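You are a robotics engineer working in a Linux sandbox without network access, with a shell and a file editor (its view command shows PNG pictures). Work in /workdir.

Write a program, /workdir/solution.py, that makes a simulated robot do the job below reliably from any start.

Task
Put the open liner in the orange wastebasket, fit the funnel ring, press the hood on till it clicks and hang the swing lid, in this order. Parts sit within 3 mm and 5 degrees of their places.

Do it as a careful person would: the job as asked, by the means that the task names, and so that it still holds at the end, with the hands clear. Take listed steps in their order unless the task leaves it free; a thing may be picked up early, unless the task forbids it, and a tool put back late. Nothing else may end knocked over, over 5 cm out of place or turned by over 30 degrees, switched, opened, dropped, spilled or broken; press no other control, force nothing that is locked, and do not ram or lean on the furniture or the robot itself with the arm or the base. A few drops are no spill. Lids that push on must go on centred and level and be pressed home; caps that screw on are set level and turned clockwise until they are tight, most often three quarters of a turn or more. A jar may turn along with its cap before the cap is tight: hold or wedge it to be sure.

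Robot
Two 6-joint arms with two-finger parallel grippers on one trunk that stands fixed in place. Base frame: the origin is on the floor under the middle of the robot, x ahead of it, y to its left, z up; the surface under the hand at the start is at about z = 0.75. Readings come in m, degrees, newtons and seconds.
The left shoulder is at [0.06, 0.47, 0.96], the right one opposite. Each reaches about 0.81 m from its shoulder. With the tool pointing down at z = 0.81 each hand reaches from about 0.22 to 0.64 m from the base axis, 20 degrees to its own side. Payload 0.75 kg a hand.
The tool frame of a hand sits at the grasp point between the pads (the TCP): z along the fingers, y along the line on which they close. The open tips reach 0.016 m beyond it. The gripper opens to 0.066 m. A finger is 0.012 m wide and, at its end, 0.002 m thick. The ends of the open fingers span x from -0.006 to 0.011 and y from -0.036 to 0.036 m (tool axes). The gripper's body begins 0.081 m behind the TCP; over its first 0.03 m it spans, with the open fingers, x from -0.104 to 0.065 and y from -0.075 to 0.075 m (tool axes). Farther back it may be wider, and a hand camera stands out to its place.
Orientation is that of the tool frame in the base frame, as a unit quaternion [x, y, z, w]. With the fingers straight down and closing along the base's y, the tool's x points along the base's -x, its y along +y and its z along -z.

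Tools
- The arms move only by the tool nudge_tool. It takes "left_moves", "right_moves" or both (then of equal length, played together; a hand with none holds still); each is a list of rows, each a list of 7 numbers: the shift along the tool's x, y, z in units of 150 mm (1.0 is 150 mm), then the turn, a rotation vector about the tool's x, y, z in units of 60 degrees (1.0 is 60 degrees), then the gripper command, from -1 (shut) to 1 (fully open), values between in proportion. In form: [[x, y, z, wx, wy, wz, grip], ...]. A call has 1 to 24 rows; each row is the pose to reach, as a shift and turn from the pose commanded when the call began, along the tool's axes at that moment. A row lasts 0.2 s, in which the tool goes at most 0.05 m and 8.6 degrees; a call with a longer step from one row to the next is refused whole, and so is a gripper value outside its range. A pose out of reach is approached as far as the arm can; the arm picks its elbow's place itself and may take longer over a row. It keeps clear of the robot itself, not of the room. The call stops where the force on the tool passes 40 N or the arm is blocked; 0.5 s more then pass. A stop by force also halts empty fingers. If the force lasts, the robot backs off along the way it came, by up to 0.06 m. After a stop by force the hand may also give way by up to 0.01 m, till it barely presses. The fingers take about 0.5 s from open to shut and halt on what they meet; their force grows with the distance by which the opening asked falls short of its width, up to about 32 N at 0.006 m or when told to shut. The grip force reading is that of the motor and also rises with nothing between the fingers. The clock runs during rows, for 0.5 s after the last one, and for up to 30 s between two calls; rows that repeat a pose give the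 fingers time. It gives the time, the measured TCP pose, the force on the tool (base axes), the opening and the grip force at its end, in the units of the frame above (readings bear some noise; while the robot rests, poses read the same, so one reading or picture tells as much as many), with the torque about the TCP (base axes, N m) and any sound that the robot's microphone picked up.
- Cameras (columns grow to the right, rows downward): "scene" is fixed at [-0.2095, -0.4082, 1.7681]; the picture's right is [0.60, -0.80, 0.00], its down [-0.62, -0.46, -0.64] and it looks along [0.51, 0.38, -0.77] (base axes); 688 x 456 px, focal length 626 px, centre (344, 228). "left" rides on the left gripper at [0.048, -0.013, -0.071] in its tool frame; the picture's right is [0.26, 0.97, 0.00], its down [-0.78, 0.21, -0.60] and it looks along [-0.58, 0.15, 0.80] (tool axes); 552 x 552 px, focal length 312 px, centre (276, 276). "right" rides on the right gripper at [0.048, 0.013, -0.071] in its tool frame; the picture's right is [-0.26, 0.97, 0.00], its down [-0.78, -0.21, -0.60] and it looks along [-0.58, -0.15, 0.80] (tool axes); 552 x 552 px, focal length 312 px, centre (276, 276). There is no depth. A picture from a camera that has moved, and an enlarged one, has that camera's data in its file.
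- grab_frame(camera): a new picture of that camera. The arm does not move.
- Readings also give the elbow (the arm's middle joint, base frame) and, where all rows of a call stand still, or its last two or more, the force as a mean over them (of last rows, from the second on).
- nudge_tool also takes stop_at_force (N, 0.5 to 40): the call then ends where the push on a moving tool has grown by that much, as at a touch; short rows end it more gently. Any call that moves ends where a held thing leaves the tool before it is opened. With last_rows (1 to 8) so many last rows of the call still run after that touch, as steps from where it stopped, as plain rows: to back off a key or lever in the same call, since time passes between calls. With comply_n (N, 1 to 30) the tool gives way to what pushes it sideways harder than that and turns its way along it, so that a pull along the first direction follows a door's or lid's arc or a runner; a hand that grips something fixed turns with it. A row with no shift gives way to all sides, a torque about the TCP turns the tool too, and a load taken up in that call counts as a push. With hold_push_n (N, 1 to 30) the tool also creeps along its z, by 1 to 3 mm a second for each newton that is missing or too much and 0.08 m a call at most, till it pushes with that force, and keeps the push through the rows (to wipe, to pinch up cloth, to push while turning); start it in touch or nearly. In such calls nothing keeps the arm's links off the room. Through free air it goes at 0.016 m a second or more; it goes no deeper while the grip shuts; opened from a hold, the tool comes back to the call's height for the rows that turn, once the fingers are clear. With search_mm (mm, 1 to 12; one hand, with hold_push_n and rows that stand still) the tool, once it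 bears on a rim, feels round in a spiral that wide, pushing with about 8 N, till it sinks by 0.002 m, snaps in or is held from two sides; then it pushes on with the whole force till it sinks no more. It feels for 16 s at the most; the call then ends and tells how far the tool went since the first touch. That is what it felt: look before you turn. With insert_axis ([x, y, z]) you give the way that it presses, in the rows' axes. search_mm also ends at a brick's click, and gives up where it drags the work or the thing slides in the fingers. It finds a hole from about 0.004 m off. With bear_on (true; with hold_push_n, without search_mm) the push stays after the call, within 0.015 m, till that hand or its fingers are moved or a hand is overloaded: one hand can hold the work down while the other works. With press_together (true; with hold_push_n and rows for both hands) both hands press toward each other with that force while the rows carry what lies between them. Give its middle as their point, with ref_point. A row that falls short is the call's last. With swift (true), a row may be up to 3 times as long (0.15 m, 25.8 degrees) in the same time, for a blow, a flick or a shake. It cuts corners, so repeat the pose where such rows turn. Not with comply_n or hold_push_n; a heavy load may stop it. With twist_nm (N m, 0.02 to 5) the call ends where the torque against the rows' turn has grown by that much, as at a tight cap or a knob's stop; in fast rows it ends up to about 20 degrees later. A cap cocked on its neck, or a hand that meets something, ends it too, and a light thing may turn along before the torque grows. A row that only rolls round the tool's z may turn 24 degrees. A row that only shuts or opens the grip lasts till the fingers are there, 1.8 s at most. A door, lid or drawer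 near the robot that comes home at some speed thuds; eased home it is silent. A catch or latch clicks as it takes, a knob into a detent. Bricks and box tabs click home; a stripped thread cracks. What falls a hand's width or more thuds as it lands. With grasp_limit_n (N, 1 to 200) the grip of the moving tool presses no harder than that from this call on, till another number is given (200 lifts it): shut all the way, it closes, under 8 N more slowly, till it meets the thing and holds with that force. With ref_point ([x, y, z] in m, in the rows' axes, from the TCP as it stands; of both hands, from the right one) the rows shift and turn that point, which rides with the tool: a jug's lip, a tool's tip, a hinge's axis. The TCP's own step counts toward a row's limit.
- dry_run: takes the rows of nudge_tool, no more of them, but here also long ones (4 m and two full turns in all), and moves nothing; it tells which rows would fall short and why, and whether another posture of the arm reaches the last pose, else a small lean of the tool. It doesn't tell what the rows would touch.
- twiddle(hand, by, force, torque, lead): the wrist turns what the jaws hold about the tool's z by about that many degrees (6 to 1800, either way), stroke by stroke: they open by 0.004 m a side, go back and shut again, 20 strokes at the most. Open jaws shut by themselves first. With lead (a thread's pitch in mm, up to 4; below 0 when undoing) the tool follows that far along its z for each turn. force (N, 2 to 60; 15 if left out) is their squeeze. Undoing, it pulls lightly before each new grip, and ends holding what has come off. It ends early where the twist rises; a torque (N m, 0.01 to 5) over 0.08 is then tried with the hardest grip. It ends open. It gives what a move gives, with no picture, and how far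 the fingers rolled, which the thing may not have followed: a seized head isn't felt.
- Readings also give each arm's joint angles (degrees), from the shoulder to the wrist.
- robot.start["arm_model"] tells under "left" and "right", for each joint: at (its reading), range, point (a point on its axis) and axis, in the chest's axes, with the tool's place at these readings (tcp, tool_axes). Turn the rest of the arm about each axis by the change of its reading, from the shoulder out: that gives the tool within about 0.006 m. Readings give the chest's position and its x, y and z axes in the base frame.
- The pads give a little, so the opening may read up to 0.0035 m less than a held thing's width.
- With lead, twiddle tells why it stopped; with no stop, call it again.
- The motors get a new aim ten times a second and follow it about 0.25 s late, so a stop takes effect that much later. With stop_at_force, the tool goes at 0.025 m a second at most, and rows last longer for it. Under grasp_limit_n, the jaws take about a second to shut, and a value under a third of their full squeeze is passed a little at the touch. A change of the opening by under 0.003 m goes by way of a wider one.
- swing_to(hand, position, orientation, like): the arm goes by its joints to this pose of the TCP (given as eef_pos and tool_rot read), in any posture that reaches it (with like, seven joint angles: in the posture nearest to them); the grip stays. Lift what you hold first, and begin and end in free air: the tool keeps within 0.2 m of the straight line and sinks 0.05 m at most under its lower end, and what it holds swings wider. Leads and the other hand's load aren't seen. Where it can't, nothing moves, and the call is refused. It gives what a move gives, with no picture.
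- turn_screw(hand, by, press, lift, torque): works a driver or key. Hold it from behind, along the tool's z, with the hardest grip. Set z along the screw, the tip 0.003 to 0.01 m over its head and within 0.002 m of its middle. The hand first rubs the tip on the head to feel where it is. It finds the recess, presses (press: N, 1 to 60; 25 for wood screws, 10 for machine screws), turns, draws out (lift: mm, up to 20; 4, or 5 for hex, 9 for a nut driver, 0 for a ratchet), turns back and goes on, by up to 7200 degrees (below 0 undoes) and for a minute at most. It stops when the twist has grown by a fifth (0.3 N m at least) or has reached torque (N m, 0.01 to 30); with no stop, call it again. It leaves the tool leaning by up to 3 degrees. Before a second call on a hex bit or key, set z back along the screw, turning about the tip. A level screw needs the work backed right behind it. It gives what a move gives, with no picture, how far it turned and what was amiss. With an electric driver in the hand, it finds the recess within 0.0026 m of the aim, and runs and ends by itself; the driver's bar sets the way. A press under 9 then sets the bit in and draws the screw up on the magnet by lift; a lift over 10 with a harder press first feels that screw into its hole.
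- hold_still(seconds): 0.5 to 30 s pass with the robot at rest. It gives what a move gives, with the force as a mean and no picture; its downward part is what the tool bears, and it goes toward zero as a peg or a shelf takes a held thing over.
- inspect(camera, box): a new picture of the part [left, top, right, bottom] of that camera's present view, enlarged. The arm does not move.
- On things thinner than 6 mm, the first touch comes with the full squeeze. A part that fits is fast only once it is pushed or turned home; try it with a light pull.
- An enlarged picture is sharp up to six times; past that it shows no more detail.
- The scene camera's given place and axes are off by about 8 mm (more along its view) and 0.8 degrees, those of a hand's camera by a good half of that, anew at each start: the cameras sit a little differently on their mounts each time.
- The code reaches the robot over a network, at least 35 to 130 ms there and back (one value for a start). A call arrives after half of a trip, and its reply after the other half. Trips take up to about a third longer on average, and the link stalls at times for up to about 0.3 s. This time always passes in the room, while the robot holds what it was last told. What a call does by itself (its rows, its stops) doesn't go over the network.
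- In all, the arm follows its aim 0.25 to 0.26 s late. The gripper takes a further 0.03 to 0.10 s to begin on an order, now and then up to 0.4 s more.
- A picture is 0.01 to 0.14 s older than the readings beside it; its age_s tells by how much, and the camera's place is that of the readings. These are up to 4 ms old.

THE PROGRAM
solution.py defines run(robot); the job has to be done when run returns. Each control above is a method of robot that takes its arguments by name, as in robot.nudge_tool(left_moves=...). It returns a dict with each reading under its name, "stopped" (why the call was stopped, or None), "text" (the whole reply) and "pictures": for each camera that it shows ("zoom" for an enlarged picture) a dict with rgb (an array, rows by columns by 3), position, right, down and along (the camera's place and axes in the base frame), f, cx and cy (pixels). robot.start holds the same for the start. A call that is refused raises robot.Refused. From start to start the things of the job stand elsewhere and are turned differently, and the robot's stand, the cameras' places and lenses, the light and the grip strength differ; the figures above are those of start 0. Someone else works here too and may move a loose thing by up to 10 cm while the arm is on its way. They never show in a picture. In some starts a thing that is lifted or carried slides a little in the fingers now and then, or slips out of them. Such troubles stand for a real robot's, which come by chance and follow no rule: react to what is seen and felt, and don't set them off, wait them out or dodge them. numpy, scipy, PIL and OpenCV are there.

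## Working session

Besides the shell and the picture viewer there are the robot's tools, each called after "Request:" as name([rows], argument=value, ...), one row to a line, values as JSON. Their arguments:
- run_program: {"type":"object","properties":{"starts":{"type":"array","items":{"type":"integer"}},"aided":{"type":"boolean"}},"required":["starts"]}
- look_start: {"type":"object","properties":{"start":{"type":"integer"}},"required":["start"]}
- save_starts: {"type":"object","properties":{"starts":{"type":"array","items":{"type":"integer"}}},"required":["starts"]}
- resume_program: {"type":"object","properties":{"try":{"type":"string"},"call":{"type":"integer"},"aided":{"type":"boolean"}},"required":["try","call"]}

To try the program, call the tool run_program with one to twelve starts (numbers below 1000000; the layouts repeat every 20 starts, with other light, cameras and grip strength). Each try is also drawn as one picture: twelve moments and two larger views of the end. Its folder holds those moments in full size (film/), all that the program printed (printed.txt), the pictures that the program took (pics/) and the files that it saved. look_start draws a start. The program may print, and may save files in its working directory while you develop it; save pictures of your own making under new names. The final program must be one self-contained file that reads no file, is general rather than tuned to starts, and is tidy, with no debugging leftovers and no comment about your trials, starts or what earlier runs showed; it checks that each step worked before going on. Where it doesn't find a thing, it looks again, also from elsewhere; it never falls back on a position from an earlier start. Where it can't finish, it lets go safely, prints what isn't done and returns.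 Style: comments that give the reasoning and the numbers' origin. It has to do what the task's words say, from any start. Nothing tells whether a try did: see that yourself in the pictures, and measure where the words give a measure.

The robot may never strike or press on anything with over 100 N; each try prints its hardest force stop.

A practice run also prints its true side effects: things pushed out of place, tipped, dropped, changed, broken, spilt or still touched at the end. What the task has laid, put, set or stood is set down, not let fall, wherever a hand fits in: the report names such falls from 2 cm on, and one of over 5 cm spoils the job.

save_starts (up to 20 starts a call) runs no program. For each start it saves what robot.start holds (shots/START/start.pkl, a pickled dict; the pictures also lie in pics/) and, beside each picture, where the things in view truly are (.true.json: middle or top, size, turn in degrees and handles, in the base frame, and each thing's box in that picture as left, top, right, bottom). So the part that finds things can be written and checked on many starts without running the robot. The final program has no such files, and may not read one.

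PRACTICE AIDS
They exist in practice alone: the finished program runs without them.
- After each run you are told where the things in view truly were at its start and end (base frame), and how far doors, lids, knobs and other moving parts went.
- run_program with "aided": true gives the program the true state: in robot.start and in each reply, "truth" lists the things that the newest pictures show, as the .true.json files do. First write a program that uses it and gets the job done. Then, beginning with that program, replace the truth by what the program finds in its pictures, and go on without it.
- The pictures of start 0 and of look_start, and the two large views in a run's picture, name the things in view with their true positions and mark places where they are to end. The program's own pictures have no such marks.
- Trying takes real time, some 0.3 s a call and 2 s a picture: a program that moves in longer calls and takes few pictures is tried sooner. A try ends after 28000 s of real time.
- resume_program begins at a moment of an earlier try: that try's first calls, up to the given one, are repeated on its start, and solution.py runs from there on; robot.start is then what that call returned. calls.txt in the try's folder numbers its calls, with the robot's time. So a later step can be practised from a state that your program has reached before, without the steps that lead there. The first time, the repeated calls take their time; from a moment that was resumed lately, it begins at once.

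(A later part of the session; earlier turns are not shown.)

Request:
run_program(starts=[445,449,452,457,458])

```text
start 445: the program ran to its end; ended at 1112 s after 488 calls; force stops 0; side effects: none; picture: runs/050_start445/film.png
truly, at the start (base frame, m): open liner middle [0.42, 0.105, 0.808]; funnel ring middle [0.53, -0.297, 0.762], turned -60.0 degrees; swing lid middle [0.404, 0.283, 0.772], turned -82.0 degrees; basket hood middle [0.441, -0.502, 0.778], turned 81.0 degrees; orange wastebasket middle [0.463, -0.069, 0.825], turned 132.0 degrees; spare bin bag middle [0.662, 0.176, 0.757]; paper cup middle [0.72, 0.02, 0.806], turned -90.0 degrees
truly, at the end (base frame, m): open liner middle [0.464, -0.068, 0.812]; funnel ring middle [0.463, -0.069, 0.89], turned -48.0 degrees; swing lid middle [0.462, -0.068, 0.931], turned -48.0 degrees; basket hood middle [0.463, -0.069, 0.916], turned 132.0 degrees
truly, parts that move: spray bottle trigger turns from 0 (shut) to 20 (open) degrees: -0 at the start, -0 to -0 on the way, -0 at the end
Trouble: the funnel ring is not where it was.
Done.

start 449: the program ran to its end; ended at 1375 s after 584 calls; force stops 0; side effects: none; picture: runs/050_start449/film.png
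truly, at the start (base frame, m): open liner middle [0.37, 0.205, 0.808]; desk bin top [0.419, 0.024, 0.754], turned -14.0 degrees; funnel ring middle [0.42, -0.158, 0.762], turned 89.0 degrees; swing lid middle [0.352, 0.397, 0.772], turned 107.0 degrees; basket hood middle [0.442, -0.411, 0.778], turned 9.0 degrees; orange wastebasket middle [0.419, 0.024, 0.825], turned -14.0 degrees; paper cup middle [0.67, 0.12, 0.806], turned -90.0 degrees; spare bin bag middle [0.612, 0.276, 0.757]
truly, at the end (base frame, m): open liner middle [0.421, 0.022, 0.812]; funnel ring middle [0.444, -0.255, 0.762], turned 93.0 degrees; swing lid middle [0.352, 0.397, 0.772], turned 107.0 degrees; basket hood middle [0.442, -0.411, 0.778], turned 9.0 degrees; basket leaflet middle [0.518, 0.571, 0.857], turned -89.0 degrees
truly, parts that move: spray bottle trigger turns from 0 (shut) to 20 (open) degrees: -0 at the start, -0 to -0 on the way, -0 at the end
Trouble: the funnel ring is not where it was.
Trouble: the wastebasket is not where it was.
Trouble: the wastebasket is not where it was.
Trouble: the wastebasket is not where it was.
Trouble: the funnel ring and the basket do not show as they should.
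Trouble: the wastebasket is not where it was.
Trouble: the wastebasket is not where it was.
Trouble: a move ended early (stopped in row 13 (right hand): the held thing left the tool; the commanded pose is now the measured one).
Giving up: the funnel ring is not in place after 8 tries.
Not done: funnel ring, hood, swing lid

start 452: the program ran to its end; ended at 864 s after 432 calls; force stops 0; side effects: none; picture: runs/050_start452/film.png
truly, at the start (base frame, m): open liner middle [0.37, 0.105, 0.808]; desk bin top [0.341, -0.09, 0.754], turned 11.0 degrees; funnel ring middle [0.42, -0.305, 0.762], turned 24.0 degrees; swing lid middle [0.314, 0.299, 0.772], turned -21.0 degrees; basket hood middle [0.406, -0.535, 0.778], turned 146.0 degrees; orange wastebasket middle [0.341, -0.09, 0.825], turned 11.0 degrees; paper cup middle [0.67, 0.02, 0.806], turned -90.0 degrees; spare bin bag middle [0.612, 0.176, 0.757]; sponge middle [0.65, -0.44, 0.766]
truly, at the end (base frame, m): open liner middle [0.342, -0.092, 0.812]; funnel ring middle [0.341, -0.091, 0.89], turned 11.0 degrees; swing lid middle [0.342, -0.09, 0.931], turned -169.0 degrees; basket hood middle [0.341, -0.09, 0.916], turned -169.0 degrees; basket leaflet middle [0.521, 0.487, 0.857], turned -87.0 degrees
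truly, parts that move: spray bottle trigger turns from 0 (shut) to 20 (open) degrees: -0 at the start, -0 to -0 on the way, -0 at the end
Done.

start 457: the program ran to its end; ended at 897 s after 411 calls; force stops 0; side effects: none; picture: runs/050_start457/film.png
truly, at the start (base frame, m): open liner middle [0.42, 0.205, 0.808]; funnel ring middle [0.44, -0.153, 0.762], turned -106.0 degrees; swing lid middle [0.388, 0.338, 0.772], turned -1.0 degrees; basket hood middle [0.502, -0.442, 0.778], turned 111.0 degrees; orange wastebasket middle [0.502, 0.048, 0.825], turned 19.0 degrees
truly, at the end (base frame, m): funnel ring middle [0.502, 0.047, 0.89], turned -160.0 degrees; swing lid middle [0.503, 0.047, 0.931], turned 21.0 degrees; basket hood middle [0.502, 0.047, 0.916], turned -159.0 degrees
truly, parts that move: spray bottle trigger turns from 0 (shut) to 20 (open) degrees: -0 at the start, -0 to -0 on the way, -0 at the end
Trouble: the hood is not where it was.
Done.

start 458: the program ran to its end; ended at 646 s after 309 calls; force stops 0; side effects: none; picture: runs/050_start458/film.png
truly, at the start (base frame, m): open liner middle [0.42, 0.105, 0.808]; desk bin top [0.494, -0.045, 0.754], turned 165.0 degrees; funnel ring middle [0.439, -0.246, 0.762], turned -113.0 degrees; swing lid middle [0.387, 0.252, 0.772], turned -82.0 degrees; basket hood middle [0.454, -0.46, 0.778], turned -177.0 degrees; orange wastebasket middle [0.494, -0.045, 0.825], turned 165.0 degrees; spare bin bag middle [0.662, 0.176, 0.757]; paper cup middle [0.72, 0.02, 0.806], turned -90.0 degrees
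truly, at the end (base frame, m): open liner middle [0.493, -0.044, 0.812]; funnel ring middle [0.494, -0.045, 0.89], turned -14.0 degrees; swing lid middle [0.494, -0.045, 0.931], turned -15.0 degrees; basket hood middle [0.494, -0.045, 0.916], turned 166.0 degrees; basket leaflet middle [0.557, 0.481, 0.857], turned -86.0 degrees
truly, parts that move: spray bottle trigger turns from 0 (shut) to 20 (open) degrees: -0 at the start, -0 to -0 on the way, -0 at the end
Done.
```

```bash
cd /workdir && cmp solution.py next_final.py && echo same; cat runs/050_start449/printed.txt | head -30; grep -n -i "left the tool\|thud\|click" runs/050_start449/calls.txt | cut -c1-220 | head; ls runs/050_start457 runs/050_start457/film; ls runs/050_start457/pics | grep -c true
```

```text
same
Trouble: the funnel ring is not where it was.
Trouble: the wastebasket is not where it was.
Trouble: the wastebasket is not where it was.
Trouble: the wastebasket is not where it was.
Trouble: the funnel ring and the basket do not show as they should.
Trouble: the wastebasket is not where it was.
Trouble: the wastebasket is not where it was.
Trouble: a move ended early (stopped in row 13 (right hand): the held thing left the tool; the commanded pose is now the measured one).
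Giving up: the funnel ring is not in place after 8 tries.
Not done: funnel ring, hood, swing lid
runs/050_start457:
calls.txt
film
film.png
pics
printed.txt
solution.py

runs/050_start457/film:
00_0s.png
01_44s.png
02_72s.png
03_119s.png
04_167s.png
05_211s.png
06_299s.png
07_372s.png
08_519s.png
09_714s.png
10_797s.png
11_897s.png
0
```

View /workdir/runs/050_start449/film.png

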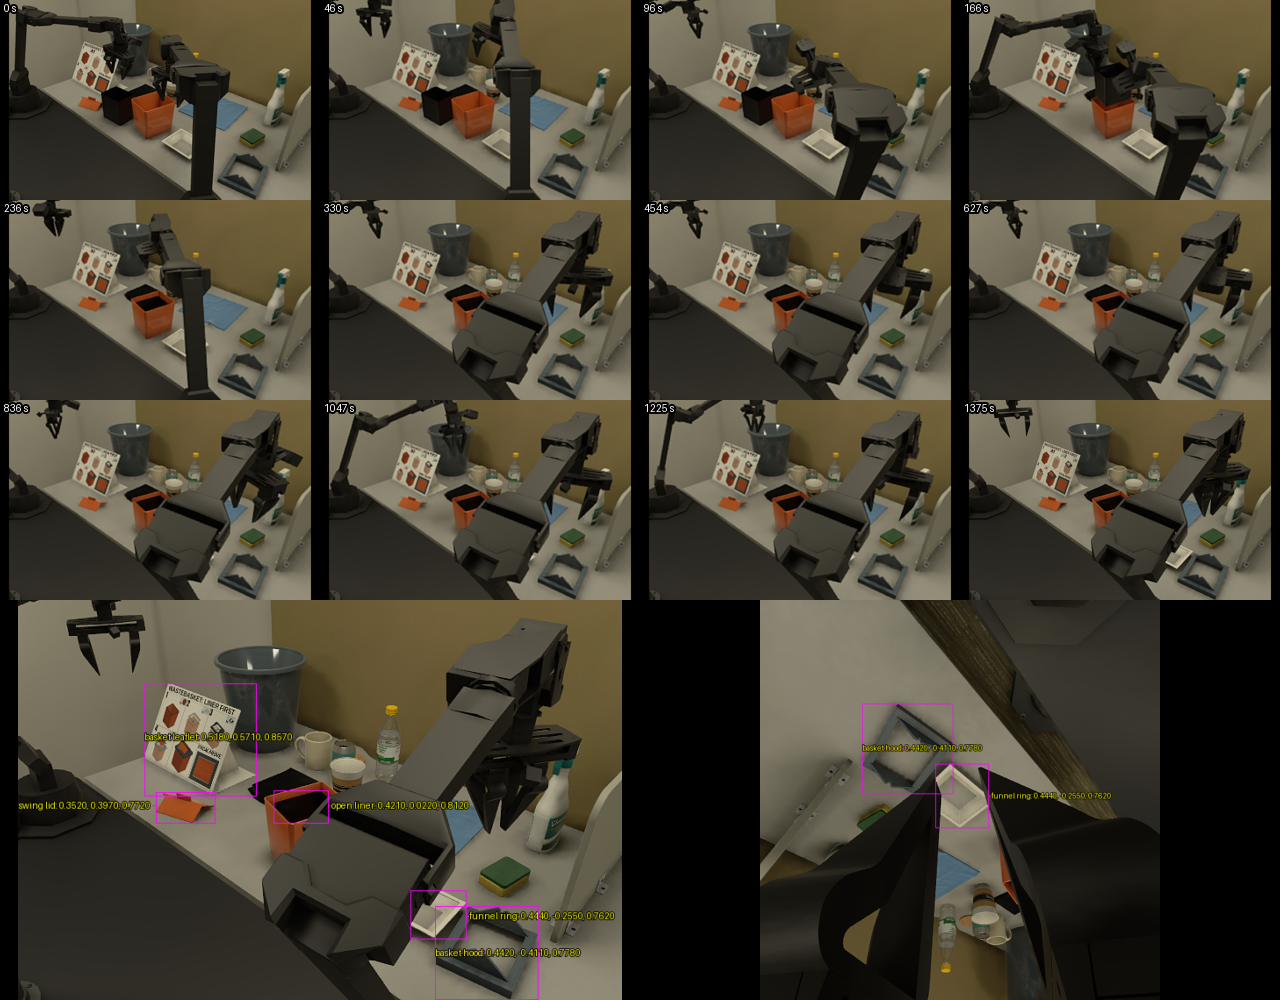

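View /workdir/runs/050_start457/film.png

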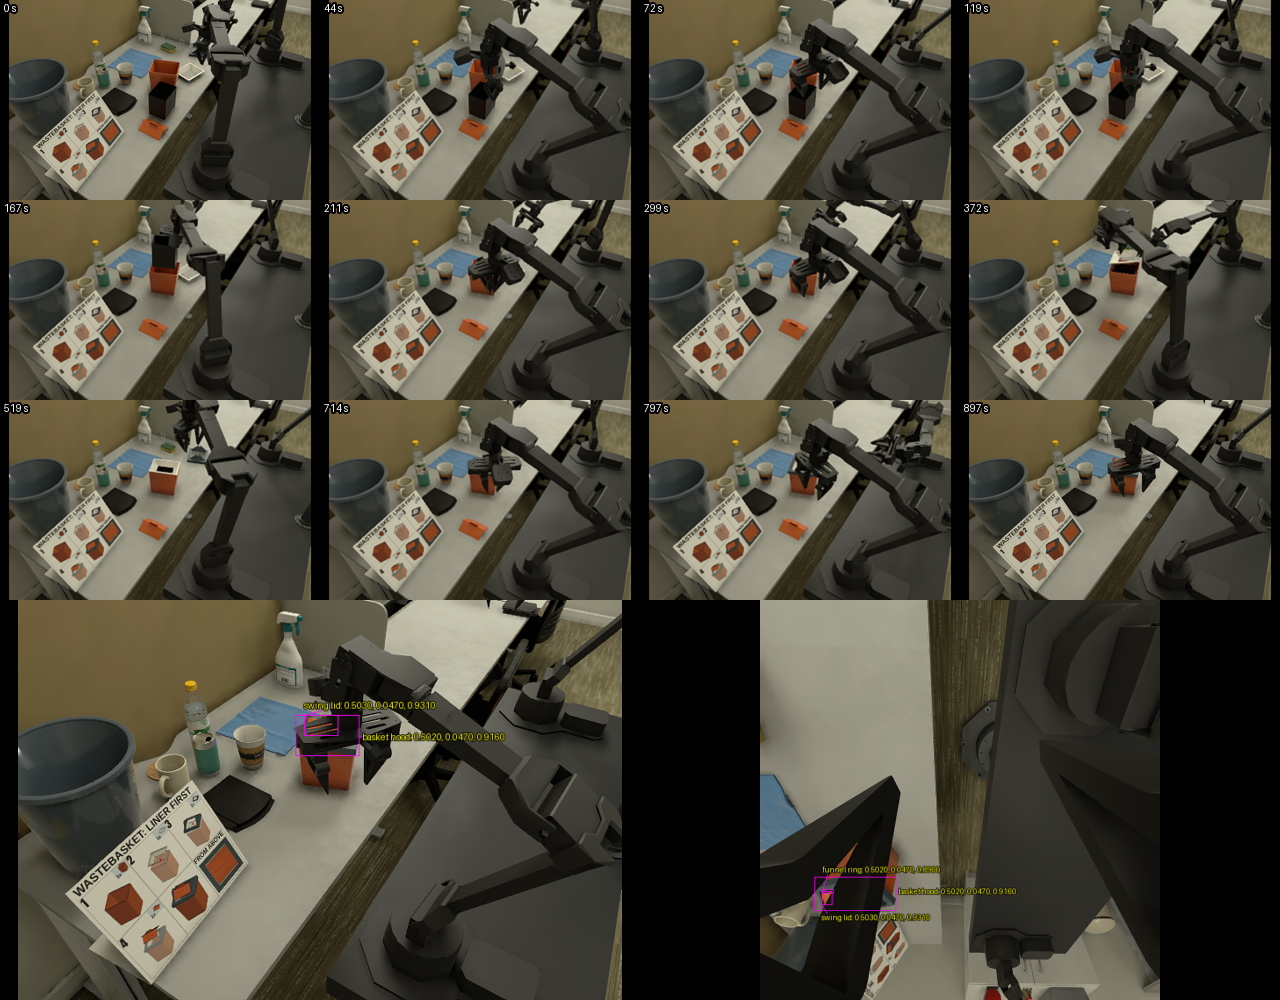

